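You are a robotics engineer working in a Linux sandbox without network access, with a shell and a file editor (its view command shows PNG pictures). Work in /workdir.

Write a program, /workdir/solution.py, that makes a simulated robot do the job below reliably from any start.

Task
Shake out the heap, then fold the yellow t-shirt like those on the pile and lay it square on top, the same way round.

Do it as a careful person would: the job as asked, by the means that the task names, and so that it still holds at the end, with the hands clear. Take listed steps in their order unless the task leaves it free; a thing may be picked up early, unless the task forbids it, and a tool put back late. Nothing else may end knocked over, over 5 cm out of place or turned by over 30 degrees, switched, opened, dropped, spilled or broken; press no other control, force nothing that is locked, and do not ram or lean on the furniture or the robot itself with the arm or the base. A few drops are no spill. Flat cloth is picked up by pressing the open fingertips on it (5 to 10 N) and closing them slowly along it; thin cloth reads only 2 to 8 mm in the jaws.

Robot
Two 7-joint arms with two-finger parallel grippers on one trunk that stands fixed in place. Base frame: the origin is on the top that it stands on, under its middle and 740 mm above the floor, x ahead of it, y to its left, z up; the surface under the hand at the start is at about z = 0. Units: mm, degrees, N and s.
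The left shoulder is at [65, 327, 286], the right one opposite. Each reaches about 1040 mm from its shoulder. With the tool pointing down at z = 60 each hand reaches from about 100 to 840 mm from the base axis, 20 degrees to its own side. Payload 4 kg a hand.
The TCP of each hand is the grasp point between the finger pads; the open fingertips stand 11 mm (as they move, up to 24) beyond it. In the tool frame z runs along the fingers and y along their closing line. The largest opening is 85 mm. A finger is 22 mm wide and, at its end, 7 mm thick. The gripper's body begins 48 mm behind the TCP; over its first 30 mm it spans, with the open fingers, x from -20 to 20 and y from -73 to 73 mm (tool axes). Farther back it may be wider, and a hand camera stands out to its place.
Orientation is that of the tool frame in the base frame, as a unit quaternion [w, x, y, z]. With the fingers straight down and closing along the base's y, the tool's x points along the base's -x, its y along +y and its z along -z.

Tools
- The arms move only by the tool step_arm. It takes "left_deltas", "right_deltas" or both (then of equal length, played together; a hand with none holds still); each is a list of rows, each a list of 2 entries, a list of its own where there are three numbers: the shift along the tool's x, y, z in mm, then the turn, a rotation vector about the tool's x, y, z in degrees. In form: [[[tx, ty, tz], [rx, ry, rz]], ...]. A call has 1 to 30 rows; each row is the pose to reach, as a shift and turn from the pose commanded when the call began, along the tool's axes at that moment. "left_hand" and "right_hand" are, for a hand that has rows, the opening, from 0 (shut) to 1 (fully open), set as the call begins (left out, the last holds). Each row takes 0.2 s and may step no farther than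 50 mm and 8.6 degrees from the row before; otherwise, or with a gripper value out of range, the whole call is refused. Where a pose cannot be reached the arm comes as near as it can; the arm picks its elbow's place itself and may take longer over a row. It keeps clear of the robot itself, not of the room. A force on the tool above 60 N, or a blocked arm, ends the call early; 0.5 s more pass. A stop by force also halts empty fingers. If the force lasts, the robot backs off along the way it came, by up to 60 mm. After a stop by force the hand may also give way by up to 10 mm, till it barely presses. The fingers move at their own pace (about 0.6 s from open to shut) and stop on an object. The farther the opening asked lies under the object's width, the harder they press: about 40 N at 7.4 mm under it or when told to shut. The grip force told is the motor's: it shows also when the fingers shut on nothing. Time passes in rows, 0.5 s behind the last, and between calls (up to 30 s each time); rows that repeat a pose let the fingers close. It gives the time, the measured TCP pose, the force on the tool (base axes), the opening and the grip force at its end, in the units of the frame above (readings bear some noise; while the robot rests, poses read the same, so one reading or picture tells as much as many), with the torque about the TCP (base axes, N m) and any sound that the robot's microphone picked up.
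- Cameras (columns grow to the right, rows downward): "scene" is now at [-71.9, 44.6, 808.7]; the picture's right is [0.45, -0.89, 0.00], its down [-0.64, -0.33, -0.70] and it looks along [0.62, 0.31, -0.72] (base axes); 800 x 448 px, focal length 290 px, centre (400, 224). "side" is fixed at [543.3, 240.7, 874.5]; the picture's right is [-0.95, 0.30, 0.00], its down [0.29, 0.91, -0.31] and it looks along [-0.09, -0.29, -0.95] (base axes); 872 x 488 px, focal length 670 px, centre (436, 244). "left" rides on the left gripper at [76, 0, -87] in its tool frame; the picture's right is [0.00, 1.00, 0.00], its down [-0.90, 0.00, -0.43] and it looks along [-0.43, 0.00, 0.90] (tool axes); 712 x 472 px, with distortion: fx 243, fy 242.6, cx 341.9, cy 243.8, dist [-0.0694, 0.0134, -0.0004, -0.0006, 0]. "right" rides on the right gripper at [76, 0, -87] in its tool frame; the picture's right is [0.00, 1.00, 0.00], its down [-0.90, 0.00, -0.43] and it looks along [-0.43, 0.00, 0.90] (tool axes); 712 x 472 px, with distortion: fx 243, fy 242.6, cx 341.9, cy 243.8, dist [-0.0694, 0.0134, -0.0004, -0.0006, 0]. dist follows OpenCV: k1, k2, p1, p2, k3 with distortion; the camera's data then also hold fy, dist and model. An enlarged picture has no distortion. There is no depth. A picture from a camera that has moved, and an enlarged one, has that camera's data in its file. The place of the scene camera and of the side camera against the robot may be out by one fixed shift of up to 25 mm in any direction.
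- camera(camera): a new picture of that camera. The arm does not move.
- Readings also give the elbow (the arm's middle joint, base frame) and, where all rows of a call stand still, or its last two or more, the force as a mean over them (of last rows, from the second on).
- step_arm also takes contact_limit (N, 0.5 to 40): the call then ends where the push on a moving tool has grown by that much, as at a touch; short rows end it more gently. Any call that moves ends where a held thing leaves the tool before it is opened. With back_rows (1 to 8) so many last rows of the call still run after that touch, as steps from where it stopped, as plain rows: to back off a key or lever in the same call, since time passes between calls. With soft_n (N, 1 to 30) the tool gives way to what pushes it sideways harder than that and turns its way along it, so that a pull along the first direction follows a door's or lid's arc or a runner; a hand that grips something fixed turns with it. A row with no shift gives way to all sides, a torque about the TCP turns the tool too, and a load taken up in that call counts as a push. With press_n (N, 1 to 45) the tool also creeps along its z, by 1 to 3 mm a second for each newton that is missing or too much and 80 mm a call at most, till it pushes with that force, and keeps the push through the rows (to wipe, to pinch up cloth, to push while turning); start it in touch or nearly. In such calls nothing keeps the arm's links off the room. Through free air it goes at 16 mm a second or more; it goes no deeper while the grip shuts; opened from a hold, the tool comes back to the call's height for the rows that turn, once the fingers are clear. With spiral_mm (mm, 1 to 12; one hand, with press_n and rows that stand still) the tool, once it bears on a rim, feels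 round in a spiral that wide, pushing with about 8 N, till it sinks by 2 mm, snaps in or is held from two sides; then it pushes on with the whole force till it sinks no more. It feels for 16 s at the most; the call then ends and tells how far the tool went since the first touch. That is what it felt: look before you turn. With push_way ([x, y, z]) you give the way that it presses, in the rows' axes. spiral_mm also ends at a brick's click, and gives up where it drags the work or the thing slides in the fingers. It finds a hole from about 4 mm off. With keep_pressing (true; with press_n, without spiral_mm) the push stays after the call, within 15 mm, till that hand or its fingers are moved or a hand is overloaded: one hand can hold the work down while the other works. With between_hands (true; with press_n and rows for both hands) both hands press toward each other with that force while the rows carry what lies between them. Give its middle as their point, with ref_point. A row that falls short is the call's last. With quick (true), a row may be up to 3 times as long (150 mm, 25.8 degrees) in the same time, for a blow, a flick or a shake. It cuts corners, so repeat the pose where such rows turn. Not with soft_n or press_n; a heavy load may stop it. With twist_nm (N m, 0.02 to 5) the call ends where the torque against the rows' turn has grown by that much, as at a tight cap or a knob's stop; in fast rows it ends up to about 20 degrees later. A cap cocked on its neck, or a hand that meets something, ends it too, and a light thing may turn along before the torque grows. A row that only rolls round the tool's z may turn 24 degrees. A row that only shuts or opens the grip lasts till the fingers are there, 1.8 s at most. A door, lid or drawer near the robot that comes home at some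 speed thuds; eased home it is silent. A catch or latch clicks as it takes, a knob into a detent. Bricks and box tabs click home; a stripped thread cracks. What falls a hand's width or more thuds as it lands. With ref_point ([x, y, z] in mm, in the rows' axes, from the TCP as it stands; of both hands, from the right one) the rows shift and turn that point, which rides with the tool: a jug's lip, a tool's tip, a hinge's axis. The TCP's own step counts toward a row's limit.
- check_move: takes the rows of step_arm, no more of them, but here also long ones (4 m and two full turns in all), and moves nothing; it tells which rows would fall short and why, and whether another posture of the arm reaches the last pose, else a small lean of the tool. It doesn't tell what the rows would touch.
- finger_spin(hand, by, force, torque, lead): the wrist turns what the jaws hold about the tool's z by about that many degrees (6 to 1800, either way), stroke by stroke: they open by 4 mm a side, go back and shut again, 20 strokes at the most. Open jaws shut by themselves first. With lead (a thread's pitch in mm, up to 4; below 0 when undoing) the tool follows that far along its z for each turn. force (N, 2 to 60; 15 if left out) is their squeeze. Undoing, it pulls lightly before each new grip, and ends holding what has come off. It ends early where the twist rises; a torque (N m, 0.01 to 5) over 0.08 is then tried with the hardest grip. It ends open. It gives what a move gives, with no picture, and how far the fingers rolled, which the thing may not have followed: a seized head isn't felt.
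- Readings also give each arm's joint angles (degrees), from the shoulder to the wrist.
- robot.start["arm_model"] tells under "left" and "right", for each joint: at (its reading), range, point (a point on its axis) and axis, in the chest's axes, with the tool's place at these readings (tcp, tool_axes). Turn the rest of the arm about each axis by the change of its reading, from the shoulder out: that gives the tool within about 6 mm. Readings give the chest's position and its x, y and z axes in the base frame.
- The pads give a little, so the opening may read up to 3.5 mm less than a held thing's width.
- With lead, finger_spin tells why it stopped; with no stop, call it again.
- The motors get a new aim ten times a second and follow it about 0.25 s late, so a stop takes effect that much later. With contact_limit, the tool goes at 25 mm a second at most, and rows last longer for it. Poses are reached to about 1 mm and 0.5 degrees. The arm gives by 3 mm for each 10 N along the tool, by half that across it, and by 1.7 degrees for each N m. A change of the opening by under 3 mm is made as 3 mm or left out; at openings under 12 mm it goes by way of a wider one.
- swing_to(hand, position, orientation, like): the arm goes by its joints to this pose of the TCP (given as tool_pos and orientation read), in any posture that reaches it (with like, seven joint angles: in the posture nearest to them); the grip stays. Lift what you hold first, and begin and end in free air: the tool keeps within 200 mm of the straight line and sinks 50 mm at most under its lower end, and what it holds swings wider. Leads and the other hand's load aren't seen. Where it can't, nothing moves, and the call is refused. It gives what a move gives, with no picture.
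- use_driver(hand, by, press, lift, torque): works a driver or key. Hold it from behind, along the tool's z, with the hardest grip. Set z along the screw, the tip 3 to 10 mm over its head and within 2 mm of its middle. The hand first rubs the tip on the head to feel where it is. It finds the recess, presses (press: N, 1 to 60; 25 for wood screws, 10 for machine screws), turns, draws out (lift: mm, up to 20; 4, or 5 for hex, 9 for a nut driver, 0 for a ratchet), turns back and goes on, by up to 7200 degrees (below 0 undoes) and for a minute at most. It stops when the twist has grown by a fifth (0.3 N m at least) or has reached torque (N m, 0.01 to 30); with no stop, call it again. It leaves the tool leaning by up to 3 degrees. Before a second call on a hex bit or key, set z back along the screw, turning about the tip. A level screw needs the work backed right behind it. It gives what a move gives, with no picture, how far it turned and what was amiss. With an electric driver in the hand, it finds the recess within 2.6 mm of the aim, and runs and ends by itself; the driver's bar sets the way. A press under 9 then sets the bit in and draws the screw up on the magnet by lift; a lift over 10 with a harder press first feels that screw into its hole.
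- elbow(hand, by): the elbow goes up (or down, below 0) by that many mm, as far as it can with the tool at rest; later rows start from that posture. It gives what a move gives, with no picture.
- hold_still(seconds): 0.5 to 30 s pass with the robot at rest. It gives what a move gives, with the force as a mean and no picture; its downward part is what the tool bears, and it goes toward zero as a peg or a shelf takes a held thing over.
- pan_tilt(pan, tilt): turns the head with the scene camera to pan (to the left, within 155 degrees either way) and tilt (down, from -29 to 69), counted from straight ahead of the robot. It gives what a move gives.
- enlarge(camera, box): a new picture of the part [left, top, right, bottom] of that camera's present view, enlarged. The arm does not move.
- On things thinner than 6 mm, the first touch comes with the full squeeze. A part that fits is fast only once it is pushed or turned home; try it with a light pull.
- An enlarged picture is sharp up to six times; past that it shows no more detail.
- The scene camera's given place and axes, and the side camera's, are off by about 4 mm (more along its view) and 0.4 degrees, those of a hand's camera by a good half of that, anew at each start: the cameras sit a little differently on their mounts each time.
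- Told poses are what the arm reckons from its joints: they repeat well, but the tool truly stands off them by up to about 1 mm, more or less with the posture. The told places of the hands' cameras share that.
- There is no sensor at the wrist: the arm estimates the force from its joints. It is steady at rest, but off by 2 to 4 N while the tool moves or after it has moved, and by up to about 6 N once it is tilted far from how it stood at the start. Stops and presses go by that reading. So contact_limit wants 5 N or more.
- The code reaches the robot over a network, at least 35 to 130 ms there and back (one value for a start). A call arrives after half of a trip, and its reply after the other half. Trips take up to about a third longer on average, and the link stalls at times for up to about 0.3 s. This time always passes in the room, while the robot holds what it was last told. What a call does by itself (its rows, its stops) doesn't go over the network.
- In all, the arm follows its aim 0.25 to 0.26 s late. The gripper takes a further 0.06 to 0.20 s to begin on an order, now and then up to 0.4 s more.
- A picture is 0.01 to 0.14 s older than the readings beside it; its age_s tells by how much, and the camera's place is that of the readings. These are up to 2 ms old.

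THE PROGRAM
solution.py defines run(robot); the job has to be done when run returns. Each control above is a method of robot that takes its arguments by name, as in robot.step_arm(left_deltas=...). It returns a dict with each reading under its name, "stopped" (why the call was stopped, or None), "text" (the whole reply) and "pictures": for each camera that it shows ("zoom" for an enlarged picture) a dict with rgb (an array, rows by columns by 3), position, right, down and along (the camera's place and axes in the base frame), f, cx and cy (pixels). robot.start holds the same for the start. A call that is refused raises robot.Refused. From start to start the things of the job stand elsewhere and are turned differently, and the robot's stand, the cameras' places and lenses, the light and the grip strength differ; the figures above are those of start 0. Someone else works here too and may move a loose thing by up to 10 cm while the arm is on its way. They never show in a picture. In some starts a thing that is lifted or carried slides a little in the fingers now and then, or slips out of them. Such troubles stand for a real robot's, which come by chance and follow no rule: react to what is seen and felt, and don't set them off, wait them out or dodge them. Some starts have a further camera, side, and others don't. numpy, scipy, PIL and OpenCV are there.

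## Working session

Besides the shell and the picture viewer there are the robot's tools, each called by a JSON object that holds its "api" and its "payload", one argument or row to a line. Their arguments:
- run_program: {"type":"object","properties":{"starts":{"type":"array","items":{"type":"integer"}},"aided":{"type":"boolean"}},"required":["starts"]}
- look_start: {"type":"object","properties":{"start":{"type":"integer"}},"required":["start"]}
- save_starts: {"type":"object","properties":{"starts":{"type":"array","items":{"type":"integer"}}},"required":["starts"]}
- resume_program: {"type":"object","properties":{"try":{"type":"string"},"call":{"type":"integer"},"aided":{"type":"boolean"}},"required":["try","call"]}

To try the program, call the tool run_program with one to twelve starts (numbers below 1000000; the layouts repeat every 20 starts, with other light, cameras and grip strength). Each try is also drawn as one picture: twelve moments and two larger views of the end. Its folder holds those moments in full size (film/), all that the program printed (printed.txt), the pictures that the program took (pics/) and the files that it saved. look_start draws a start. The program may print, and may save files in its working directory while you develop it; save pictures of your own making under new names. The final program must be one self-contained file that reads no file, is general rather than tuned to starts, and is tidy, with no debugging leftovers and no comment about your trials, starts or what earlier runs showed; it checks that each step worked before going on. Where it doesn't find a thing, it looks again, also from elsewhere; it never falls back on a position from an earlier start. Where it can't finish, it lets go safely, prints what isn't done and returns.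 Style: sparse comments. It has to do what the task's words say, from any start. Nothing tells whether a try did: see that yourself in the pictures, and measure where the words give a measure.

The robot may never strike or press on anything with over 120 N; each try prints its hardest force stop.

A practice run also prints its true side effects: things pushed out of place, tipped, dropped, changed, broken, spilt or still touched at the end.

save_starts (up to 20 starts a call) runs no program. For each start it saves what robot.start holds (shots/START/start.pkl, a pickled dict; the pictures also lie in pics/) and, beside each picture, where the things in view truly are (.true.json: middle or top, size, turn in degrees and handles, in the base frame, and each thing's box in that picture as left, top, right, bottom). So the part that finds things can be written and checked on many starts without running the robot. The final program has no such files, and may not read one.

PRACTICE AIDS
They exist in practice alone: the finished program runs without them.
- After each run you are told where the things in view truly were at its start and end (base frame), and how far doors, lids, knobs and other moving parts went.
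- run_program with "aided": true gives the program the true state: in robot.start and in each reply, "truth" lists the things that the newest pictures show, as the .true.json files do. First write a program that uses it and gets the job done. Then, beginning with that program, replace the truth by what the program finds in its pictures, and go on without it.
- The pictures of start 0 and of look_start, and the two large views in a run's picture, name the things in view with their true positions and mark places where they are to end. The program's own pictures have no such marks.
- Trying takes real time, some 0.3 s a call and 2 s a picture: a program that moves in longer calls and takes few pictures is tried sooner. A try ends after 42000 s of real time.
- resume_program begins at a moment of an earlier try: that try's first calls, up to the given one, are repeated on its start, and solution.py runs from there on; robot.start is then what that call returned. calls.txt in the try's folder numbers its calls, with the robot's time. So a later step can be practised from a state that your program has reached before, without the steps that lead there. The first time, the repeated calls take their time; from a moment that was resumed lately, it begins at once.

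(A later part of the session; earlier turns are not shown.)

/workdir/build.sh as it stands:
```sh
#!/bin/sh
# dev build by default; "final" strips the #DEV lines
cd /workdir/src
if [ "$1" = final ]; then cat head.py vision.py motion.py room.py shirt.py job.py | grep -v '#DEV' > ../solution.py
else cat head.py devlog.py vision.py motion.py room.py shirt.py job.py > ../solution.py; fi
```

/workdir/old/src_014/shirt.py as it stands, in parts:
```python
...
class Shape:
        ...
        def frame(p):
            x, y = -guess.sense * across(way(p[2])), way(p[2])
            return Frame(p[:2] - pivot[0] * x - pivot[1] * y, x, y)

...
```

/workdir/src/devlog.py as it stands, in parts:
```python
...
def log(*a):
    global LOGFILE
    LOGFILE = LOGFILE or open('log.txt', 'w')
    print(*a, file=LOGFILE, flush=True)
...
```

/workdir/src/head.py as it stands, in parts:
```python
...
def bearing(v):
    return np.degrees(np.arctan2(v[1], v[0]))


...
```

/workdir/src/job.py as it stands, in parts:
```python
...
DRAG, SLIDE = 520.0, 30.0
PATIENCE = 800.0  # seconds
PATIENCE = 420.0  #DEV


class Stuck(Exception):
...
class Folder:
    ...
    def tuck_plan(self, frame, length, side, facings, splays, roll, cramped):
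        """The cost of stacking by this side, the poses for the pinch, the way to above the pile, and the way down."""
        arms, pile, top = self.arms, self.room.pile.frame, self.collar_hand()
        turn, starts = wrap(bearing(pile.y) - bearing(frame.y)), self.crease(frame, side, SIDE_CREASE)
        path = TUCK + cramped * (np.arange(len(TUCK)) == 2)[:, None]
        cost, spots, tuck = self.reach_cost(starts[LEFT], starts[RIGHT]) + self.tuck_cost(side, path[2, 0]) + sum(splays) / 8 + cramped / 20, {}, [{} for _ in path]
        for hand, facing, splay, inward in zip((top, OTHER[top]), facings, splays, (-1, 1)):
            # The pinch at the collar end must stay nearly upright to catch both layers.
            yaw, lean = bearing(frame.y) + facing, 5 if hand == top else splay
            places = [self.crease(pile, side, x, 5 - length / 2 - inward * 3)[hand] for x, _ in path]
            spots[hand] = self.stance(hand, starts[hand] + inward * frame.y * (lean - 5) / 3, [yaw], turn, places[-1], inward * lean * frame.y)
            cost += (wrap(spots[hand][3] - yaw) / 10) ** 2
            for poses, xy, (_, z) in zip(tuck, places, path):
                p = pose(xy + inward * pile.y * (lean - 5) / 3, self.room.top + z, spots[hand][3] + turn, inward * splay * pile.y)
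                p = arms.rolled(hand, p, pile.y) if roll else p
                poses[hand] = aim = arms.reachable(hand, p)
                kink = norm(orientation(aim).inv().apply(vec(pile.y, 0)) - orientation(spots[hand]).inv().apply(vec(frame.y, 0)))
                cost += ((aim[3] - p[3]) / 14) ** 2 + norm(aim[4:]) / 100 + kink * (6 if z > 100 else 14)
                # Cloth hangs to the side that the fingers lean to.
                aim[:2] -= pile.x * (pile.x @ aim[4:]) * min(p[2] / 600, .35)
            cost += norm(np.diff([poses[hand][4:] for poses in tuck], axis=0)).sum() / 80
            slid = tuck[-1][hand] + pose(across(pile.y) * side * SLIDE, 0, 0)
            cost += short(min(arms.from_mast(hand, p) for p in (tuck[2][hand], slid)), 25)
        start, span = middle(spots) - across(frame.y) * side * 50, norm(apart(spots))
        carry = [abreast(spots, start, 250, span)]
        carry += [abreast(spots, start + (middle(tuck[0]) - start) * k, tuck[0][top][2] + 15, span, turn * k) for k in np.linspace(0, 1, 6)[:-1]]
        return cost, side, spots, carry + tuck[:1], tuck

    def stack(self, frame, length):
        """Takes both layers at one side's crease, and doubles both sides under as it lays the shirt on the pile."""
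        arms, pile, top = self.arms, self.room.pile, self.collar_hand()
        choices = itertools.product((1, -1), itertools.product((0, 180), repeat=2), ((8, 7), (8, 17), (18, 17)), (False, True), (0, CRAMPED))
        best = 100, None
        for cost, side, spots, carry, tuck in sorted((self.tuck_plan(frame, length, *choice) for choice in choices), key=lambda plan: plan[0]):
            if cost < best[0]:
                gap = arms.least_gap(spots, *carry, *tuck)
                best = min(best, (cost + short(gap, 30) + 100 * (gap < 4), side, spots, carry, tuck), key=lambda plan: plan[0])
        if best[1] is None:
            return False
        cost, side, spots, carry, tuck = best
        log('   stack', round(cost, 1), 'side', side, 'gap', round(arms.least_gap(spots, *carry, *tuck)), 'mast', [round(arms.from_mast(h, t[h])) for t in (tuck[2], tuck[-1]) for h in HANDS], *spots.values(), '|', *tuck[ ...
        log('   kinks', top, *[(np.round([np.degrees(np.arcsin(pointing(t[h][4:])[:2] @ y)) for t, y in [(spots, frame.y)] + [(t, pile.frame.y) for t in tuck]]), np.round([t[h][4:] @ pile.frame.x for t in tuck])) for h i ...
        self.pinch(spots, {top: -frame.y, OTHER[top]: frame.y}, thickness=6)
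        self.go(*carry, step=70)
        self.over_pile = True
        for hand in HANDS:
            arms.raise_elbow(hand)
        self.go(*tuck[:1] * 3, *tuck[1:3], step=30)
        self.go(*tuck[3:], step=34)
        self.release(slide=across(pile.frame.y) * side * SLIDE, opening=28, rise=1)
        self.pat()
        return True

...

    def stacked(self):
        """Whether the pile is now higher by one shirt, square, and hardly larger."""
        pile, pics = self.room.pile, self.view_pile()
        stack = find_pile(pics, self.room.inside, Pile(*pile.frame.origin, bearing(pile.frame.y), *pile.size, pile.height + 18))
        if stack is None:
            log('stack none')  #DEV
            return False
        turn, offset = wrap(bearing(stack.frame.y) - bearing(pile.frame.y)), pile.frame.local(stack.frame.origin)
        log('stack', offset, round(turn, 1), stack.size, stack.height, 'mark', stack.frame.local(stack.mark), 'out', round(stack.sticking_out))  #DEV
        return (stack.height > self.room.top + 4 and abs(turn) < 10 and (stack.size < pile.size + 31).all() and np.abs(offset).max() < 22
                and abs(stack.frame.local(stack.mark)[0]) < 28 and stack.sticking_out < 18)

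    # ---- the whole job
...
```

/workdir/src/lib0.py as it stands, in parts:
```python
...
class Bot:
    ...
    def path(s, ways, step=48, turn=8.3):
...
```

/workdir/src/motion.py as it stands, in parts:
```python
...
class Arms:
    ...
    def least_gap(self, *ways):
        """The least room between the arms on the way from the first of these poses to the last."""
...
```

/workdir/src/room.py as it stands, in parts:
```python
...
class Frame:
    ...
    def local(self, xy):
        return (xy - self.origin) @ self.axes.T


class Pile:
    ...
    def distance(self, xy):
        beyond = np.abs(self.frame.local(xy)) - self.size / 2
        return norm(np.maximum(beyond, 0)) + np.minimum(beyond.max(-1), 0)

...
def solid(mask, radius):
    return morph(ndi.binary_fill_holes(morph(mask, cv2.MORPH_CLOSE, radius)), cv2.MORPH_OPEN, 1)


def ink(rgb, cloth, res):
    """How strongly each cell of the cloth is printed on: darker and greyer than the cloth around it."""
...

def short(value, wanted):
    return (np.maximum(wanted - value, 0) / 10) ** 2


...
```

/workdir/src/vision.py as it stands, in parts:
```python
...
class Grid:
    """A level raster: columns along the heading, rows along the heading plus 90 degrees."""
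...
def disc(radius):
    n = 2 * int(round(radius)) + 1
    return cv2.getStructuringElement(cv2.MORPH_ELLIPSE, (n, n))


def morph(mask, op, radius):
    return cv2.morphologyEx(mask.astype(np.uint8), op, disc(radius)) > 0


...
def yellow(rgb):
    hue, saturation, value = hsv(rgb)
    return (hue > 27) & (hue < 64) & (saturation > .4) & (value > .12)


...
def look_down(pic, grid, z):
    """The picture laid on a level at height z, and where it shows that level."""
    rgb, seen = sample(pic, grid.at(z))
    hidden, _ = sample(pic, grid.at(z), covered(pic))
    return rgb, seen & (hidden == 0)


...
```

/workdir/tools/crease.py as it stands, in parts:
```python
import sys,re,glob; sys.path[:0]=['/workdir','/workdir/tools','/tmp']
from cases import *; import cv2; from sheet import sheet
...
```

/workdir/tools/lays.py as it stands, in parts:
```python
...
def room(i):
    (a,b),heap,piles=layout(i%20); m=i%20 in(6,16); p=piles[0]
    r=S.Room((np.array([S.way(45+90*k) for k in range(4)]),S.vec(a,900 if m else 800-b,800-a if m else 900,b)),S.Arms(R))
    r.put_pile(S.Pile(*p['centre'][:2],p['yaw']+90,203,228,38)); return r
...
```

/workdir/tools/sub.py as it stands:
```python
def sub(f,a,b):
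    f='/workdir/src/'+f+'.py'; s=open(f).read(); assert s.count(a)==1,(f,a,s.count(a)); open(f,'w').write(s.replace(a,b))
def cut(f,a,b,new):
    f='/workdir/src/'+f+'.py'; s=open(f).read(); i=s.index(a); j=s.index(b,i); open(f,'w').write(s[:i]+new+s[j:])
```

```bash
cd /workdir && cat src/shirt.py
```

```text
# ---------------------------------------------------------------- the shirt

# The flat shirt: x from its middle line, y from the hem to the collar.
HALF = np.array([(176, 0), (178, 291), (222, 276), (275, 371), (150, 438), (66, 468), (52, 479)], float)
OUTLINE = np.vstack([HALF, (0, 467), HALF[::-1] * [-1, 1]])
BODY, MIDDLE = 176.0, 238.0  # half the width, and where it is folded in half
PRINT, LETTERS, NECK = vec(0, 295), vec(0, 260), vec(0, 470)
HEM, SLEEVE, ARM, SHOULDER = vec(155, 21), vec(245, 361), vec(200, 387), vec(135, 421)
# Where the shirt can be held, and how poor a hold that is.
HOLDS = (ARM, 0), (HEM, 1), (SLEEVE, 2), (vec(155, 75), 5)
WAIST = np.array([(140, MIDDLE + 3), (-140, MIDDLE + 3)])
OPENING = 38.0  # of the jaws, for a pinch
PLEAT = OPENING / 2  # cloth that a pinch takes up on either side
SIDE_CREASE = 104.0  # from the shirt's middle line
SHEET = Grid((0, MIDDLE), 440, 3)

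Hold = collections.namedtuple('Hold', 'point place inward flat flaw hand', defaults=[True, 0, None])


class Lost(Exception):
    pass


class Shape:
    """An outline that can be matched to the cloth's rim."""

    def __init__(self, polygon):
        inside = SHEET.fill(polygon)
        self.field = SHEET.res * (ndi.distance_transform_edt(~inside) - ndi.distance_transform_edt(inside))
        self.field -= np.sign(self.field) * SHEET.res / 2
        self.edge = SHEET.xy[inside & (self.field > -2)]
        self.core = SHEET.xy[::3, ::3][self.field[::3, ::3] < -12]

    def outside(self, xy):
        return ndi.map_coordinates(self.field, SHEET.cell(np.atleast_2d(xy)).T[::-1], order=1, mode='nearest')

    def match(self, rim, flaps, hinge):
        """Moves two flaps, joined loosely at the hinge's points, until their common outline runs along the rim."""
        pivot = rim.mean(0)

        def moved(p):
            turns = [np.array([way(a), way(a + 90)]) for a in p[4:]]
            return [Frame((f.origin - pivot) @ turn + pivot + shift, *f.axes @ turn) for f, turn, shift in zip(flaps, turns, (p[:2], p[2:4]))]

        def misfit(p):
            a, b = moved(p)
            return vec(np.minimum(self.outside(a.local(rim)), self.outside(b.local(rim))), *[*(a.place(hinge) - b.place(hinge)) / 3] * 12)

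        best = np.full(6, .1)
        for scale in (15, 5):
            best = optimize.least_squares(misfit, best, loss='cauchy', f_scale=scale, x_scale=10, max_nfev=30).x
        return moved(best)


FLAT = Shape(OUTLINE)


class Sight:
    """The hands' pictures merged into one view of the cloth from above, at height z."""

    def __init__(self, pics, room, centre, z, half=440):
        self.grid = grid = Grid(centre, half, 2.5)
        slant, cloth, self.ink, self.rough = np.full(grid.xy.shape[:2], np.inf), False, 0, 0
        for pic in pics:
            eye = vec(pic['position'])
            rgb, seen = look_down(pic, grid, z)
            angle = norm(grid.xy - eye[:2]) / eye[2]
            take = seen & (angle < slant) & (room.pile.sight_gap(eye, grid.xy, z) > 12)
            found = solid(yellow(rgb), 1)
            slant, cloth = np.where(take, angle, slant), np.where(take, found, cloth)
            self.ink = np.where(take, ink(rgb, found, grid.res), self.ink)
            shade = np.log(rgb[..., 0].astype(np.float32) + 5)
            self.rough = np.where(take, cv2.GaussianBlur(shade, (0, 0), 4) - cv2.GaussianBlur(shade, (0, 0), 1), self.rough)
        self.known = np.isfinite(slant) & (room.inside(grid.xy) > 0)
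        parts, _ = ndi.label(morph(cloth & self.known, cv2.MORPH_OPEN, 2))
        areas = np.bincount(parts.ravel()) * grid.res ** 2
        areas[0] = 0
        self.cloth = cloth & self.known & morph(areas[parts] > max(1200, areas.max() / 8), cv2.MORPH_DILATE, 4)
        self.bare = self.known & ~self.cloth
        rim = self.cloth & morph(self.bare, cv2.MORPH_DILATE, 1)
        self.points, self.rim = grid.xy[self.cloth], grid.xy[rim]
        self.from_rim = ndi.distance_transform_edt(~rim) * grid.res

    def read(self, image, xy):
        column, row = np.moveaxis(self.grid.cell(xy), -1, 0)
        return ndi.map_coordinates(image.astype(np.float32), np.atleast_1d(row, column), order=0)

    def traced(self, line, slack=9):
        """The share of these places that the cloth's rim runs along."""
        return np.mean((self.read(self.from_rim, line) < slack) & (self.read(self.known, line) > 0))

    def crossed(self, line, slack=14):
        """The share of these places that are in view but far from the cloth's rim."""
        return np.mean((self.read(self.from_rim, line) > slack) & (self.read(self.known, line) > 0))

    def end(self, tip):
        """Where to pinch an end of the cloth, the direction inward, and how blunt or hidden that end is."""
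        near = self.points[norm(self.points - tip) < 45]
        inward = unit(near.mean(0) - tip)
        hidden = 1 - self.read(self.bare, tip - inward * 10)[0]
        return tip + inward * 20, inward, len(near) * self.grid.res ** 2 / 300 + 30 * hidden

    def print_near(self, xy):
        """The middle of the print, if it shows near this place."""
        weights = self.ink[self.cloth] * (norm(self.points - xy) < 110)
        log('   ink', round(weights.sum() * 6.25))  #DEV
        return weights @ self.points / weights.sum() if weights.sum() * self.grid.res ** 2 > 170 else None

    def lettering(self, frame):
        """How far along this frame the print's row of letters lies from its place, or nought if it does not show."""
        x, y = frame.local(self.points).T
        weights = self.ink[self.cloth] * np.clip(np.abs(x) - 15, 0, 25) * (np.abs(x) < 70)
        rows = ndi.gaussian_filter1d(np.histogram(y - LETTERS[1], np.arange(-40.5, 41), weights=weights)[0], 5)
        log('   letters', rows.argmax() - 40, round(rows.max()))  #DEV
        return (rows.argmax() - 40) * (rows.max() > 70)

    def neckline(self, frame, near):
        """The middle of the front's deep neckline in this frame, if its seam shows all round."""
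        seams = ndi.maximum_filter(np.clip(self.rough, 0, .02), 3) * morph(self.cloth, cv2.MORPH_ERODE, 2)
        seams = seams - np.median(seams[self.cloth])
        arc, places = way(np.linspace(198, 342, 30)).T, Grid(near, 45, 3).xy.reshape(-1, 1, 2)
        arcs = [(arc * size) @ [way(turn), way(turn + 90)] for size in ((62, 64), (70, 62), (78, 60)) for turn in (-12, 0, 12)]
        shown = np.array([self.read(seams, frame.place(places + arc)).reshape(-1, 6, 5).mean(2) for arc in arcs])
        log('   neck', round(shown.min(2).max() * 1000, 1))  #DEV
        return places[(shown.min(2) + shown.mean(2))[1].argmax(), 0] if shown.min(2).max() > .012 else None


def hanging(left, right):
    """The shirt's frame as it hangs from these two points: y toward the left hand, x down its longer flap."""
    middle, line = (left + right) / 2, unit(left - right)
    depths = (OUTLINE - middle) @ across(line)
    return Frame(middle, across(line) * (1 if depths.max() > -depths.min() - 4 * np.sign(across(line)[1]) else -1), line)


def single(hung, point, from_crease=45, from_flap=15):
    """Whether this point lies clear of the crease and of the other flap."""
    x, y = hung.local(point)
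    return abs(x) > from_crease and FLAT.outside(hung(-x, y))[0] > from_flap


class Shirt:
    """Explains a sight as the shirt, doubled over between two grips. Its frame places the flap that trails farther."""

    def __init__(self, sight, lay, span, meant=None):
        self.sight, self.lay = sight, lay
        raster = Grid((220, 0), 390, 6)
        places = lay.place(raster.xy)
        cloth = sight.read(sight.cloth, places) > 0
        weight = sight.read(sight.known, places) * np.clip((raster.xy[..., 0] + 30) / 110, .2, 1)

        def overlap(grips, shift):
            moved, flaps = Frame(shift[:2], way(shift[2]), way(shift[2] + 90)), hanging(*grips).local(OUTLINE)
            model = raster.fill(moved.place(flaps)) | raster.fill(moved.place(flaps * [-1, 1]))
            model &= raster.xy[..., 0] > min(shift[0], -10) - 10
            return weight[model & cloth].sum() / (weight[model | cloth].sum() + 1)

        def refine(grips):
            shift, best = start, overlap(grips, start)
            for step in (16, 16, 16, 8, 8, 4):
                for change in np.vstack([np.eye(3), -np.eye(3)]) * [step, step, step / 4]:
                    score = overlap(grips, shift + change)
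                    if score > best:
                        shift, best = shift + change, score
            return best, grips, shift

        ring = cv2.findContours((FLAT.field < -18).astype(np.uint8), cv2.RETR_EXTERNAL, cv2.CHAIN_APPROX_NONE)[0][0]
        ring, start = SHEET.place(ring[::8, 0]), vec(-20, 0, 0)
        pairs = [(a, b) for a in ring[ring[:, 0] >= 0] for b in ring if abs(norm(a - b) - np.clip(span, 150, 520)) < 50]
        pairs = sorted(pairs, key=lambda grips: -overlap(grips, start))[:16] + ([meant] if meant else [])
        self.fit, self.grips, shift = max(map(refine, pairs), key=lambda r: r[0] + .05 * (r[1] is meant))
        self.hung, moved = hanging(*self.grips), Frame(shift[:2], way(shift[2]), way(shift[2] + 90))
        flaps = [lay.place(moved.place(self.hung.local(np.eye(3)[:, 1:]) * [side, 1])) for side in (1, -1)]
        self.flaps = [Frame(origin, x - origin, y - origin) for origin, x, y in flaps]
        rim = sight.rim[lay.local(sight.rim)[:, 0] > 40][::3]
        if len(rim) > 30:
            self.flaps = FLAT.match(rim, self.flaps, np.array(self.grips))
        self.frame = self.flaps[0]

    def trails(self, point):
        return self.hung.local(point)[0] > 0

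    def flap(self, point):
        return self.flaps[0 if self.trails(point) else 1]

    def edge_near(self, point, radius=50):
        return self.flap(point).place(FLAT.edge[norm(FLAT.edge - point) < radius])

    def face_up(self, expected=None):
        """Whether the longer flap lies face up."""
        if self.sight.print_near(self.flap(PRINT).place(PRINT)) is not None:
            return self.trails(PRINT)
        if single(self.hung, LETTERS, 35, 45) and self.sight.read(self.sight.cloth, self.flap(LETTERS).place(LETTERS))[0]:
            return not self.trails(LETTERS)
        if expected is not None:
            return expected
        return self.trails(NECK) == (self.sight.neckline(self.flap(NECK), NECK) is not None)

    def holds(self, held):
        """Where the shirt can be taken: parts that lie flat and clear, and the two ends that it was laid by."""
        found = []
        for point, flaw in [(p * [side, 1], flaw) for p, flaw in HOLDS for side in (1, -1)]:
            edge, flap = self.edge_near(point), self.flap(point)
            if single(self.hung, point) and self.sight.traced(edge) > .45 + self.sight.crossed(edge):
                found.append(Hold(point, flap.place(point), unit((vec(0, MIDDLE) - point) @ flap.axes), True, flaw + 3 * (not self.trails(point))))
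        points = self.sight.points[self.lay.local(self.sight.points)[:, 0] < 70]
        for hand, grip, sign in zip(HANDS, self.grips, (1, -1)):
            corner = min(HEM, SLEEVE, key=lambda corner: norm(corner - np.abs(grip))) * [np.sign(grip[0]), 1]
            if hand in held:
                found.append(Hold(grip, held[hand], None, False, (norm(corner - grip) / 35) ** 2, hand))
            elif norm(corner - grip) < 70 and len(points):
                spot, inward, blunt = self.sight.end(points[np.argmax(points @ (sign * self.lay.y - .3 * self.lay.x))])
                if blunt < 10:
                    found.append(Hold(corner, spot, inward, False, 7))
        return found

    def waist(self):
        """The two holds at the waist, if it lies flat and clear."""
        sight, frame, core = self.sight, self.frame, FLAT.core[self.hung.local(FLAT.core)[:, 0] > 45]
        if self.fit < .85 or not all(self.trails(w) and single(self.hung, w, 10, -10) for w in WAIST):
            return None
        bare = sight.read(sight.bare, frame.place(core))
        band = (np.abs(core[:, 1] - MIDDLE + 40) < 90) & (np.abs(core[:, 0]) < BODY - 15)
        seams = [frame.place(np.linspace((side * BODY, 70), (side * BODY, MIDDLE), 50)) for side in (1, -1)]
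        log('   waist', np.round([bare.mean(), bare[band].mean(), *map(sight.traced, seams), *map(sight.crossed, seams)], 2).tolist())  #DEV
        if bare.mean() > .14 or bare[band].mean() > .04 or max(map(sight.crossed, seams)) > .45 or max(map(sight.traced, seams)) < .25:
            return None
        if max(sight.traced(frame.place(FLAT.edge[norm(FLAT.edge - (0, y)) < 150])) for y in (0, 2 * MIDDLE)) < .3:
            frame = Frame(frame(0, sight.lettering(frame)), frame.x, frame.y)
        x, y = frame.local(sight.rim).T
        holds = []
        for point, side in zip(WAIST, (1, -1)):
            beyond = (side * x - BODY)[(np.abs(side * x - BODY) < 16) & (np.abs(y - MIDDLE + 25) < 45)]
            holds.append(Hold(point, frame.place(point) + side * frame.x * (np.median(beyond) if len(beyond) > 12 else 0), -side * frame.x))
        return holds


class Halved:
    """The shirt as it lies folded in half: its frame has y from the crease to the collar's middle."""

    def __init__(self, sight, lay):
        self.sight, self.frame = sight, None
        x, y = lay.local(sight.rim).T
        x, y = (c[(np.abs(x + PLEAT) < 60) & (np.abs(y) < 125)] for c in (x, y))
        self.mark = sight.print_near(lay(PRINT[1] - MIDDLE - PLEAT, 0))
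        if self.mark is not None and len(x) > 40:
            slope, offset = stats.siegelslopes(x, y)
            up = unit(lay.x - slope * lay.y)
            frame = Frame(self.mark - up * ((self.mark - lay(offset, 0)) @ up), -across(up), up)
            neck = sight.neckline(frame, NECK - (0, MIDDLE))
            self.skew = 0 if neck is None else neck[0]
            self.frame = Frame(frame(self.skew, 0), frame.x, frame.y)
            local = self.frame.local(sight.points)
            self.length = np.percentile(local[np.abs(local[:, 0]) < SIDE_CREASE, 1], 99.7)

    def edge(self, y, half):
        return self.frame.place(np.linspace((-half, y), (half, y), 60))

    def neat(self):
        sight, frame = self.sight, self.frame
        if frame is None:
            return False
        x, y = frame.local(sight.points).T
        sides = frame.place(np.array([(side * (SIDE_CREASE + 22), y) for side in (1, -1) for y in range(15, 200, 10)]))
        plain = (np.abs(x) < SIDE_CREASE - 8) & (y > 12) & (y < 200) & (np.hypot(x, y - MIDDLE) > 82) & ((np.abs(x) > 70) | (y > 128))
        wrinkled, narrow = np.mean(sight.rough[sight.cloth][plain] > .03), sight.read(sight.bare, sides).mean()
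        crease, hem = sight.crossed(self.edge(0, SIDE_CREASE + 15), 9), sight.crossed(self.edge(self.length - 10, SIDE_CREASE), 16)
        log('   halved', frame.origin, round(bearing(frame.y)), 'length', round(self.length), 'skew', self.skew, 'mark', frame.local(self.mark)[1].round(), np.round([narrow, crease, hem, wrinkled, np.percentile(sight.rough[sight.cloth][plain], 98)], 3).tolist())  #DEV
        return (abs(self.length - MIDDLE - 4) < 17 and abs(frame.local(self.mark)[1] + MIDDLE - PRINT[1]) < 16
                and abs(self.skew) < 22 and narrow < .1 and crease < .2 and hem < .4 and wrinkled < .05)
```

```bash
cd /workdir && ls runs | tail -30 && for r in runs/*020*; do echo $r; grep -E "^(felt|stack|   stack|   kinks)" $r/log.txt; done 2>/dev/null | cut -c1-260; cat tools/allsim.sh
```

```text
018_start249
018_start250
018_start254
018_start256
018_start257
018_start258
019_start261
019_start262
019_start266
019_start269
019_start270
019_start271
019_start276
019_start278
019_start279
019_start281
019_start286
019_start290
020_start302
020_start303
020_start304
020_start307
020_start308
020_start309
020_start311
020_start312
020_start313
020_start314
020_start315
020_start319
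runs/020_start302
felt [355. 572.  41.] [ 0. -0. -0.]
   stack 16.6 side 1 gap 42 mast [236, 111, 236, 114] [421. 190.   0. -31.   4.  -3.] [566. 102.   0. -31. -15.   9.] | [431. 717. 256. -57.   4.  -7.] [507. 557. 256. -45.  45.  55.] | [237. 591.  61. -57.   4.  -7.] [332. 443.  61. -55.   1.  21.]
   kinks left (array([-5., -8., -8., -8., -8., -8., -8.]), array([-0., -0., -0., -0., -0., -0.])) (array([17., 17., 17., 17., 17., 17., 17.]), array([36., 41., 67., 42., 18., 13.])) z 215.0
stack [-1. -0.] 0.7 [208. 234.] 68.0 mark [ -5. -38.] out 8
runs/020_start303
felt [268. 415.  42.] [-2.  1. -1.]
   stack 14.4 side 1 gap 23 mast [236, 117, 236, 102] [390. 133.   0. -35.   4.  -3.] [532.  34.   0. -35.  -6.   4.] | [366. 552. 257. -65.   3.  -7.] [432. 385. 257. -63.  24.  19.] | [158. 456.  62. -64. -11. -14.] [232. 293.  62. -65.  -3.   6.]
   kinks left (array([-5., -5., -8., -8., -8., -8., -8.]), array([  6.,  -0.,  -0.,  -0.,  -8., -16.])) (array([7., 7., 7., 7., 7., 7., 7.]), array([16., 14., 30.,  9., -0., -0.])) z 215.0
stack [-2. -1.] -0.8 [207. 228.] 66.0 mark [-14. -49.] out 9
runs/020_start304
felt [186. 132.  40.] [2. 1. 3.]
   stack 42.7 side -1 gap 24 mast [79, 13, 232, 145] [390.  -5.   0. -41.   4.  -3.] [ 521. -119.    0.  -41.   -5.    5.] | [ 50. 180. 283. -75.   2.  -8.] [ 98.   7. 283. -75.  -2.   7.] | [248. 234.  60. -74. -13. -12.] [294.  61.  60. -75.  -2.   7.]
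   kinks left (array([-5., -8., -8., -8.,  6., -8., -8.]), array([ -0.,  -0.,  -0.,  -1., -22., -16.])) (array([7., 7., 7., 7., 7., 7., 7.]), array([-0., -0., -0., -0., -0., -0.])) z 242.99999999999997
stack [ -7. -11.] 1.3 [211. 232.] 72.0 mark [  8. -53.] out 7
runs/020_start307
felt [292. 382.  41.] [ 0. -2. -2.]
   stack 19.4 side 1 gap 34 mast [236, 137, 236, 126] [378. 107.   0. -51.   3.  -4.] [488. -27.   0. -51.  -4.   5.] | [358. 536. 256. -55.   5.  -7.] [453. 383. 256. -53.  19.  23.] | [171. 404.  61. -53. -15. -20.] [272. 256.  61. -55.  -4.   6.]
   kinks left (array([-5., -8., -8., -8., -8., -8., -8.]), array([ -0.,  -0.,  -0.,  -0., -16., -24.])) (array([7., 7., 7., 7., 7., 7., 7.]), array([10., 12., 29.,  9., -0., -0.])) z 214.99999999999997
stack [-7.  7.] -3.5 [213. 244.] 54.0 mark [ -5. -40.] out 10
runs/020_start308
felt [219. 198.  42.] [-0. -0.  1.]
   stack 21.5 side 1 gap 16 mast [194, 185, 10, 93] [ 266. -135.    0.  -50.    3.   -4.] [ 375. -266.    0.  -50.  -11.   13.] | [258. 357. 257. -45.   6.  -6.] [381. 231. 257. -45. -12.  12.] | [ 90. 192.  62. -48.  31.  19.] [217.  69.  62. -45. -12.  12.]
   kinks left (array([-5., -8., -8., -8., -8., -8., -8.]), array([ -0.,  -0.,  -0., -20.,  44.,  36.])) (array([17., 17., 17., 17., 17., 17., 17.]), array([-0., -0., -0., -0., -0., -0.])) z 214.99999999999997
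stack [-8. -3.] 1.8 [204. 234.] 64.0 mark [ 14. -46.] out 12
runs/020_start309
felt [318. 519.  40.] [1. 1. 1.]
   stack 12.5 side 1 gap 34 mast [236, 101, 236, 105] [401. 161.   0. -35.   4.  -3.] [543.  61.   0. -35.  -6.   4.] | [380. 671. 255. -52.   5.  -6.] [474. 517. 255. -48.  40.  42.] | [198. 530.  60. -52.   5.  -6.] [307. 387.  60. -52.   1.  10.]
   kinks left (array([-5., -8., -8., -8., -8., -8., -8.]), array([-0., -0., -0., -0., -0., -0.])) (array([7., 7., 7., 7., 7., 7., 7.]), array([32., 36., 58., 36., 13.,  7.])) z 215.0
stack [-2. -2.] -1.0 [210. 248.] 60.0 mark [ -5. -44.] out 5
runs/020_start311
felt [286. 457.  41.] [-1. -1. -0.]
   stack 12.4 side 1 gap 37 mast [236, 129, 236, 110] [376.  97.   0. -35.   4.  -3.] [516.  -1.   0. -35. -14.  10.] | [386. 587. 256. -69.   3.  -7.] [440. 419. 256. -64.  20.  27.] | [171. 503.  61. -68.  -2.  -9.] [234. 339.  61. -69.  -6.  16.]
   kinks left (array([-5., -8., -8., -8., -8., -8., -8.]), array([ 2., -0., -0., -0., -0., -5.])) (array([17., 17., 17., 17., 17., 17., 17.]), array([14., 12., 28.,  8., -0., -0.])) z 215.0
stack [-5. -7.] -1.1 [207. 241.] 60.0 mark [ -8. -50.] out 11
runs/020_start312
felt [335. 279.  40.] [-1.  1.  0.]
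   stack 8.0 side 1 gap 34 mast [236, 183, 236, 154] [293. -86.   0. -49.   3.  -4.] [ 407. -217.    0.  -49.   -5.    5.] | [435. 409. 256. -68.   3.  -7.] [500. 241. 256. -67.   7.  11.] | [224. 322.  60. -66. -16. -15.] [289. 155.  60. -68.  -3.   6.]
   kinks left (array([-5., -8., -8., -8., -8., -8., -8.]), array([ -0.,  -0.,  -0.,  -0., -13., -21.])) (array([7., 7., 7., 7., 7., 7., 7.]), array([-0., -0., 11., -0., -0., -0.])) z 215.0
stack [-6.  0.] -1.3 [215. 242.] 64.0 mark [ -6. -50.] out 9
runs/020_start313
felt [298. 405.  41.] [3. 0. 0.]
   stack 11.1 side 1 gap 47 mast [236, 155, 236, 115] [387. 113.   0. -53.   3.  -4.] [488. -23.   0. -53. -10.  14.] | [418. 523. 256. -77.   2.  -8.] [453. 350. 256. -74.  12.  21.] | [194. 469.  61. -76.  -6. -10.] [234. 298.  61. -77.  -4.  17.]
   kinks left (array([-5., -8., -8., -8., -8., -8., -8.]), array([ 4., -0., -0., -0., -1., -8.])) (array([17., 17., 17., 17., 17., 17., 17.]), array([ 4., -0., 16., -0., -0., -0.])) z 215.0
stack [-1.  4.] -0.4 [210. 236.] 68.0 mark [ -8. -54.] out 6
runs/020_start314
felt [219. 144.  41.] [-0. -2.  0.]
   stack 26.1 side -1 gap 23 mast [33, 173, 236, 195] [443.  17.   0. -49.   3.  -4.] [ 554. -111.    0.  -49.  -11.   13.] | [ 84. 103. 284. -40.   6.  -5.] [220.  -9. 284. -40. -13.  11.] | [216. 263.  61. -37. -18. -35.] [349. 147.  61. -40. -13.  11.]
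   kinks left (array([-5., -8., -8., -8., -8., 15., -8.]), array([ -0.,  -0.,  -0.,   7.,  -2., -39.])) (array([17., 17., 17., 17., 17., 17., 17.]), array([ 6., -0., -0., -0., -0., -0.])) z 243.0
stack [ 2. -1.] 1.2 [215. 246.] 58.0 mark [-10. -38.] out 11
runs/020_start315
felt [314. 316.  41.] [-2. -0.  0.]
   stack 15.8 side 1 gap 34 mast [236, 166, 236, 152] [330. -20.   0. -51.   3.  -4.] [ 440. -154.    0.  -51.   -4.    5.] | [385. 459. 256. -55.   5.  -7.] [482. 308. 256. -54.  12.  17.] | [198. 329.  61. -53. -19. -23.] [298. 180.  61. -55.  -4.   6.]
   kinks left (array([-5., -8., -8., -8., -8., -8., -8.]), array([ -0.,  -0.,  -0.,  -0., -20., -29.])) (array([7., 7., 7., 7., 7., 7., 7.]), array([ 2.,  1., 20., -0., -0., -0.])) z 215.0
stack [-6.  4.] -0.3 [216. 245.] 60.0 mark [-12. -39.] out 15
runs/020_start319
felt [293. 558.  41.] [-1.  0. -2.]
#!/bin/bash
# usage: allsim.sh list...
export OMP_NUM_THREADS=1 OPENBLAS_NUM_THREADS=1
cd /workdir; printf '%s\n' "$@" | xargs -P2 -n1 python tools/sim.py 2>&1 | grep -v '^Not done' | cut -c1-420
```

```bash
cd /workdir && cat > /tmp/e.py <<'EOF'
import sys; sys.path.insert(0,'/workdir/tools')
from sub import *
sub('job','sum(splays) / 8','sum(splays) / 3')
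sub('job','''    def stacked(self):
        """Whether the pile is now higher by one shirt, square, and hardly larger."""''','''    def stacked(self):
        """Whether the pile is now higher by one shirt, square, hardly larger, and smooth on top."""''')
sub('job','''        log('stack', offset, round(turn, 1), stack.size, stack.height, 'mark', stack.frame.local(stack.mark), 'out', round(stack.sticking_out))  #DEV
        return (stack.height > self.room.top + 4 and abs(turn) < 10 and (stack.size < pile.size + 31).all() and np.abs(offset).max() < 22
                and abs(stack.frame.local(stack.mark)[0]) < 28 and stack.sticking_out < 18)
''','''        ridges = np.mean([ridge_area(pic, stack, min(stack.height, self.room.top + 23)) for pic in pics])
        log('stack', offset, round(turn, 1), stack.size, stack.height, 'mark', stack.frame.local(stack.mark), 'out', round(stack.sticking_out), 'ridges', ridges)  #DEV
        square = (stack.height > self.room.top + 4 and abs(turn) < 10 and (stack.size < pile.size + 31).all() and np.abs(offset).max() < 22
                  and abs(stack.frame.local(stack.mark)[0]) < 28 and stack.sticking_out < 18)
        if square and ridges > 450 and self.arms.now['time'] > PATIENCE / 2:
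            raise Stuck('the stacked shirt is not quite smooth')
        return square and ridges <= 450
''')
sub('room','''def short(value, wanted):''','''def ridge_area(pic, pile, z):
    """The area of narrow shadows on the pile's top, away from its collar and its print."""
    grid = Grid(pile.frame.origin, 140, 2, bearing(pile.frame.x))
    rgb, seen = look_down(pic, grid, z)
    cloth = solid(yellow(rgb), 2) & seen
    printed = morph(cv2.GaussianBlur(ink(rgb, cloth, grid.res), (0, 0), 1) > .25, cv2.MORPH_DILATE, 3)
    plain = morph(cloth, cv2.MORPH_ERODE, 3) & ~printed & (pile.distance(grid.xy) < -6) & (pile.frame.local(grid.xy)[..., 1] < 30)
    shade = cv2.GaussianBlur(np.log(rgb[..., 0].astype(np.float32) + 5), (0, 0), 1)
    return (cv2.morphologyEx(shade, cv2.MORPH_BLACKHAT, disc(6))[plain] > .08).sum() * grid.res ** 2


def short(value, wanted):''')
sub('job','''PATIENCE = 800.0  # seconds
PATIENCE = 420.0  #DEV
''','''PATIENCE = 900.0  # seconds
''')
EOF
python /tmp/e.py && ./build.sh && tools/allsim.sh 2 19 9 8 11 13 14 4 5 17 >/dev/null; for n in 2 19 9 8 11 13 14 4 5 17; do echo "== $n"; grep -E "^   stack|kinks" /tmp/m$n/log.txt | head -2 | cut -c1-260; done
```

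```text
== 2
   stack 22.0 side 1 gap 43 mast [236, 111, 236, 114] [415. 191.   0. -35.   4.  -3.] [555.  95.   0. -35. -14.  10.] | [421. 723. 256. -55.   5.  -7.] [502. 565. 256. -43.  44.  58.] | [231. 591.  61. -55.   5.  -7.] [331. 446.  61. -53.   1.  22.]
   kinks left (array([-5., -8., -8., -8., -8., -8., -8.]), array([-0., -0., -0., -0., -0., -0.])) (array([17., 17., 17., 17., 17., 17., 17.]), array([36., 42., 69., 43., 19., 14.])) z 215.0
== 19
   stack 25.9 side -1 gap 46 mast [236, 85, 236, 100] [487. 176.   0.  65.  -2.  -5.] [415.  22.   0.  65.   7.  15.] | [146. 567. 284. 123.   4.  -7.] [237. 417. 284. 125.   3.  22.] | [316. 678.  61. 123.   4.  -7.] [408. 528.  61. 129.  21.  35.]
   kinks left (array([-5., -8., -8., -8., -8., -8., -8.]), array([3., 0., 0., 0., 0., 0.])) (array([17., 17., 17., 17., 17., 17., 17.]), array([63., 35., 15., 16., 31., 37.])) z 243.0
== 9
   stack 15.9 side 1 gap 34 mast [236, 102, 236, 105] [395. 152.   0. -35.   4.  -3.] [537.  53.   0. -35.  -6.   4.] | [372. 678. 256. -50.   5.  -6.] [472. 528. 256. -46.  39.  44.] | [195. 529.  61. -50.   5.  -6.] [310. 392.  61. -49.   2.  10.]
   kinks left (array([-5., -8., -8., -8., -8., -8., -8.]), array([-0., -0., -0., -0., -0., -0.])) (array([7., 7., 7., 7., 7., 7., 7.]), array([33., 37., 59., 37., 14.,  8.])) z 215.0
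== 8
   stack 27.1 side -1 gap 14 mast [88, 146, 236, 181] [394.  23.   0. -35.   4.  -3.] [533. -74.   0. -35. -14.  10.] | [ 76. 173. 284. -43.   6.  -5.] [205.  53. 284. -43. -12.  12.] | [217. 324.  61. -41. -14. -27.] [343. 202.  61. -43. -12.  12.]
   kinks left (array([-5., -8., -8., -8., -8., -8., -8.]), array([ -0.,  -0.,  -0.,  30., -36., -29.])) (array([17., 17., 17., 17., 17., 17., 17.]), array([11., -0., -0., -0., -0., -0.])) z 243.0
== 11
   stack 16.4 side 1 gap 45 mast [236, 129, 236, 114] [298. 204.   0.  65.  -4.  -9.] [226.  50.   0.  65.   7.  15.] | [381. 593. 256. 114.   3.  -7.] [443. 428. 256. 119.  20.  28.] | [170. 499.  61. 114.  -2. -10.] [241. 338.  61. 114.  -7.  16.]
   kinks left (array([-10.,  -8.,  -8.,  -8.,  -8.,  -8.,  -8.]), array([ 2.,  0.,  0.,  0.,  0., -6.])) (array([17., 17., 17., 17., 17., 17., 17.]), array([14., 14., 30., 10.,  0.,  0.])) z 215.0
== 13
   stack 16.4 side 1 gap 47 mast [236, 153, 236, 117] [381. 121.   0. -55.   3.  -4.] [480. -18.   0. -55. -10.  14.] | [413. 527. 256. -75.   2.  -8.] [452. 355. 256. -72.  12.  21.] | [190. 468.  61. -74.  -7. -10.] [235. 297.  61. -75.  -4.  16.]
   kinks left (array([-5., -8., -8., -8., -8., -8., -8.]), array([ 4., -0., -0., -0., -2., -9.])) (array([17., 17., 17., 17., 17., 17., 17.]), array([ 4., -0., 17., -0., -0., -0.])) z 215.0
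== 14
   stack 34.5 side -1 gap 19 mast [33, 169, 236, 192] [ 556.  -70.    0. -110.   -2.   -5.] [ 498. -230.    0. -110.    6.   16.] | [ 80. 108. 284. -39.   6.  -5.] [217.  -3. 284. -39. -13.  11.] | [210. 268.  61. -36. -18. -36.] [344. 154.  61. -39. -13.  11.
   kinks left (array([-5., -8., -8., -8., -8., 17., -8.]), array([ -0.,  -0.,  -0.,   8.,  -2., -40.])) (array([17., 17., 17., 17., 17., 17., 17.]), array([ 7., -0., -0., -0., -0., -0.])) z 243.00000000000003
== 4
   stack 46.8 side -1 gap 29 mast [80, 43, 236, 164] [ 602.  -48.    0. -155.   -5.   -2.] [ 445. -121.    0. -129.    4.    5.] | [ 54. 176. 284. -72.   2.  -8.] [109.   5. 284. -46.  -2.   7.] | [248. 240.  61. -71. -14. -13.] [302.  69.  61. -46.  -2.   7.]
   kinks left (array([-5., -8., -8., -8.,  5., -8., -8.]), array([ -0.,  -0.,  -0.,  -1., -22., -17.])) (array([6., 7., 7., 7., 7., 7., 7.]), array([-0., -0., -0., -0., -0., -0.])) z 243.00000000000003
== 5
   stack 21.7 side -1 gap 22 mast [67, 121, 236, 180] [436.  10.   0. -50.   3.  -4.] [ 547. -123.    0.  -50.   -4.    5.] | [ 79. 145. 284. -51.   5.  -6.] [191.   5. 284. -51.  -4.   5.] | [238. 274.  61. -49. -15. -23.] [349. 133.  61. -51.  -4.   5.]
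   kinks left (array([-5., -8., -8., -8., -8., -8., -8.]), array([ -0.,  -0.,  -0.,  24., -33., -26.])) (array([7., 7., 7., 7., 7., 7., 7.]), array([ 6., -0., -0., -0., -0., -0.])) z 243.0
== 17
   stack 22.1 side -1 gap 23 mast [52, 184, 236, 175] [ 576.  -60.    0. -110.   -2.   -5.] [ 517. -223.    0. -110.    2.    7.] | [100. 114. 284. -37.   6.  -5.] [243.   6. 284. -37.  -6.   4.] | [225. 279.  61. -34. -15. -34.] [366. 168.  61. -37.  -6.   4.
   kinks left (array([-5., -8., -8., -8., -8., -8., -8.]), array([ -0.,  -0.,  -0.,  10., -44., -36.])) (array([7., 7., 7., 7., 7., 7., 7.]), array([11., -0., -0., -0., -0., -0.])) z 243.0
```

```bash
cd /workdir && cat > /tmp/e.py <<'EOF'
import sys; sys.path.insert(0,'/workdir/tools')
from sub import *
sub('job','''        best = 100, None
''','''        choices = list(choices)  #DEV
        for c, p in sorted(((c, self.tuck_plan(frame, length, *c)) for c in choices), key=lambda cp: cp[1][0])[:14] if not SNAP or ALT else []: log('   alt', c, round(p[0], 1), round(arms.least_gap(p[2], *p[3], *p[4])), round(arms.least_gap(*p[4])))  #DEV
        best = 100, None
''')
EOF
cp src/job.py /tmp/job.keep; python /tmp/e.py; sed -i 's/ if not SNAP or ALT else \[\]//' src/job.py; ./build.sh && tools/allsim.sh 2 19 8 11 13 14 >/dev/null; for n in 2 19 8 11 13 14; do echo "== $n"; grep -E "^   alt" /tmp/m$n/log.txt | head -14 | cut -c1-260; done; cp /tmp/job.keep src/job.py; ./build.sh
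```

```text
== 2
   alt (1, (180, 180), (8, 17), True, 0) 22.0 43 70
   alt (1, (180, 0), (8, 17), True, 0) 22.0 -8 17
   alt (1, (180, 0), (8, 7), True, 0) 22.0 -21 6
   alt (1, (180, 180), (8, 7), True, 0) 22.0 8 8
   alt (1, (180, 0), (8, 7), True, 28.0) 22.2 -21 6
   alt (1, (180, 180), (8, 7), True, 28.0) 22.2 8 8
   alt (1, (180, 0), (8, 17), True, 28.0) 22.2 -8 17
   alt (1, (180, 180), (8, 17), True, 28.0) 22.2 43 70
   alt (1, (0, 180), (8, 17), True, 0) 22.8 73 73
   alt (1, (0, 0), (8, 17), True, 0) 22.8 44 66
   alt (1, (0, 0), (8, 7), True, 0) 22.8 8 8
   alt (1, (0, 180), (8, 7), True, 0) 22.8 8 8
   alt (1, (0, 0), (8, 7), True, 28.0) 23.0 8 8
   alt (1, (0, 180), (8, 7), True, 28.0) 23.0 8 8
== 19
   alt (1, (0, 0), (8, 7), True, 0) 23.2 -45 -45
   alt (1, (180, 0), (8, 7), True, 0) 23.2 -45 -45
   alt (1, (0, 0), (8, 7), True, 28.0) 23.8 -45 -45
   alt (1, (180, 0), (8, 7), True, 28.0) 23.8 -45 -45
   alt (-1, (0, 0), (8, 17), True, 28.0) 25.9 46 64
   alt (-1, (180, 0), (8, 17), True, 28.0) 25.9 -8 19
   alt (-1, (0, 0), (8, 17), True, 0) 25.9 46 48
   alt (-1, (180, 0), (8, 17), True, 0) 25.9 -8 13
   alt (-1, (0, 180), (8, 17), True, 28.0) 26.0 64 64
   alt (-1, (180, 180), (8, 17), True, 28.0) 26.0 46 64
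   alt (-1, (0, 180), (8, 17), True, 0) 26.1 49 49
   alt (-1, (180, 180), (8, 17), True, 0) 26.1 46 49
   alt (-1, (0, 0), (8, 7), True, 28.0) 26.1 -10 -10
   alt (-1, (180, 0), (8, 7), True, 28.0) 26.1 -21 -10
== 8
   alt (-1, (180, 0), (8, 7), True, 28.0) 20.7 -45 -45
   alt (-1, (180, 180), (8, 7), True, 28.0) 20.7 -7 -7
   alt (-1, (180, 0), (8, 17), True, 28.0) 24.5 -38 -38
   alt (-1, (180, 180), (8, 17), True, 28.0) 24.5 14 14
   alt (-1, (180, 0), (8, 7), True, 0) 24.7 -45 -45
   alt (-1, (180, 180), (8, 7), True, 0) 24.7 -7 -7
   alt (1, (180, 0), (8, 7), True, 0) 26.0 -42 -42
   alt (1, (180, 180), (8, 7), True, 0) 26.0 -5 -5
   alt (1, (180, 0), (8, 7), False, 0) 26.6 -50 -50
   alt (1, (180, 180), (8, 7), False, 0) 26.6 -10 -10
   alt (1, (180, 0), (8, 7), True, 28.0) 27.4 -42 -42
   alt (1, (180, 180), (8, 7), True, 28.0) 27.4 -5 -5
   alt (1, (180, 0), (8, 7), False, 28.0) 28.0 -50 -50
   alt (1, (180, 180), (8, 7), False, 28.0) 28.0 -10 -10
== 11
   alt (1, (0, 0), (8, 7), True, 0) 13.1 -27 -27
   alt (1, (180, 0), (8, 7), True, 0) 13.1 -27 -27
   alt (1, (0, 0), (8, 7), True, 28.0) 14.1 -27 -27
   alt (1, (180, 0), (8, 7), True, 28.0) 14.1 -27 -27
   alt (1, (0, 0), (8, 17), True, 0) 16.4 45 47
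   alt (1, (180, 0), (8, 17), True, 0) 16.4 -8 10
   alt (1, (0, 0), (8, 17), True, 28.0) 17.4 45 47
   alt (1, (180, 0), (8, 17), True, 28.0) 17.4 -8 10
   alt (-1, (0, 0), (8, 7), True, 28.0) 17.7 32 42
   alt (-1, (0, 180), (8, 7), True, 28.0) 17.7 42 42
   alt (-1, (180, 0), (8, 7), True, 28.0) 17.7 -21 -8
   alt (-1, (180, 180), (8, 7), True, 28.0) 17.7 34 42
   alt (1, (0, 0), (8, 7), False, 0) 18.0 45 46
   alt (1, (180, 0), (8, 7), False, 0) 18.0 -10 -8
== 13
   alt (1, (180, 0), (8, 7), True, 0) 12.9 -21 -8
   alt (1, (0, 0), (8, 7), True, 0) 12.9 -2 -2
   alt (1, (180, 180), (8, 7), True, 0) 12.9 -2 -2
   alt (1, (0, 180), (8, 7), True, 0) 12.9 -2 -2
   alt (1, (180, 0), (8, 7), True, 28.0) 14.1 -21 -8
   alt (1, (0, 0), (8, 7), True, 28.0) 14.1 -2 -2
   alt (1, (180, 180), (8, 7), True, 28.0) 14.1 -2 -2
   alt (1, (0, 180), (8, 7), True, 28.0) 14.1 -2 -2
   alt (1, (180, 0), (8, 17), True, 0) 16.4 -7 10
   alt (1, (180, 180), (8, 17), True, 0) 16.4 47 57
   alt (1, (0, 0), (8, 17), True, 0) 16.4 47 57
   alt (1, (0, 180), (8, 17), True, 0) 16.4 57 57
   alt (1, (180, 0), (8, 7), False, 0) 16.8 -21 -7
   alt (1, (180, 180), (8, 7), False, 0) 16.8 34 46
== 14
   alt (-1, (180, 180), (8, 7), True, 28.0) 29.3 -2 -2
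   alt (-1, (180, 0), (8, 7), True, 28.0) 29.3 -42 -42
   alt (-1, (180, 0), (8, 7), False, 28.0) 32.7 -42 -42
   alt (-1, (180, 180), (8, 7), False, 28.0) 32.7 -2 -2
   alt (-1, (180, 0), (8, 17), True, 28.0) 33.2 -33 -33
   alt (-1, (180, 180), (8, 17), True, 28.0) 33.2 19 19
   alt (1, (180, 0), (8, 7), False, 0) 36.1 -31 -31
   alt (1, (180, 180), (8, 7), False, 0) 36.1 21 21
   alt (-1, (180, 0), (8, 17), False, 28.0) 36.7 -33 -33
   alt (-1, (180, 180), (8, 17), False, 28.0) 36.7 19 19
   alt (1, (180, 0), (8, 7), False, 28.0) 37.5 -31 -31
   alt (1, (180, 180), (8, 7), False, 28.0) 37.5 21 21
   alt (-1, (180, 180), (8, 7), True, 0) 41.3 -2 -2
   alt (-1, (180, 0), (8, 7), True, 0) 41.3 -42 -42
```

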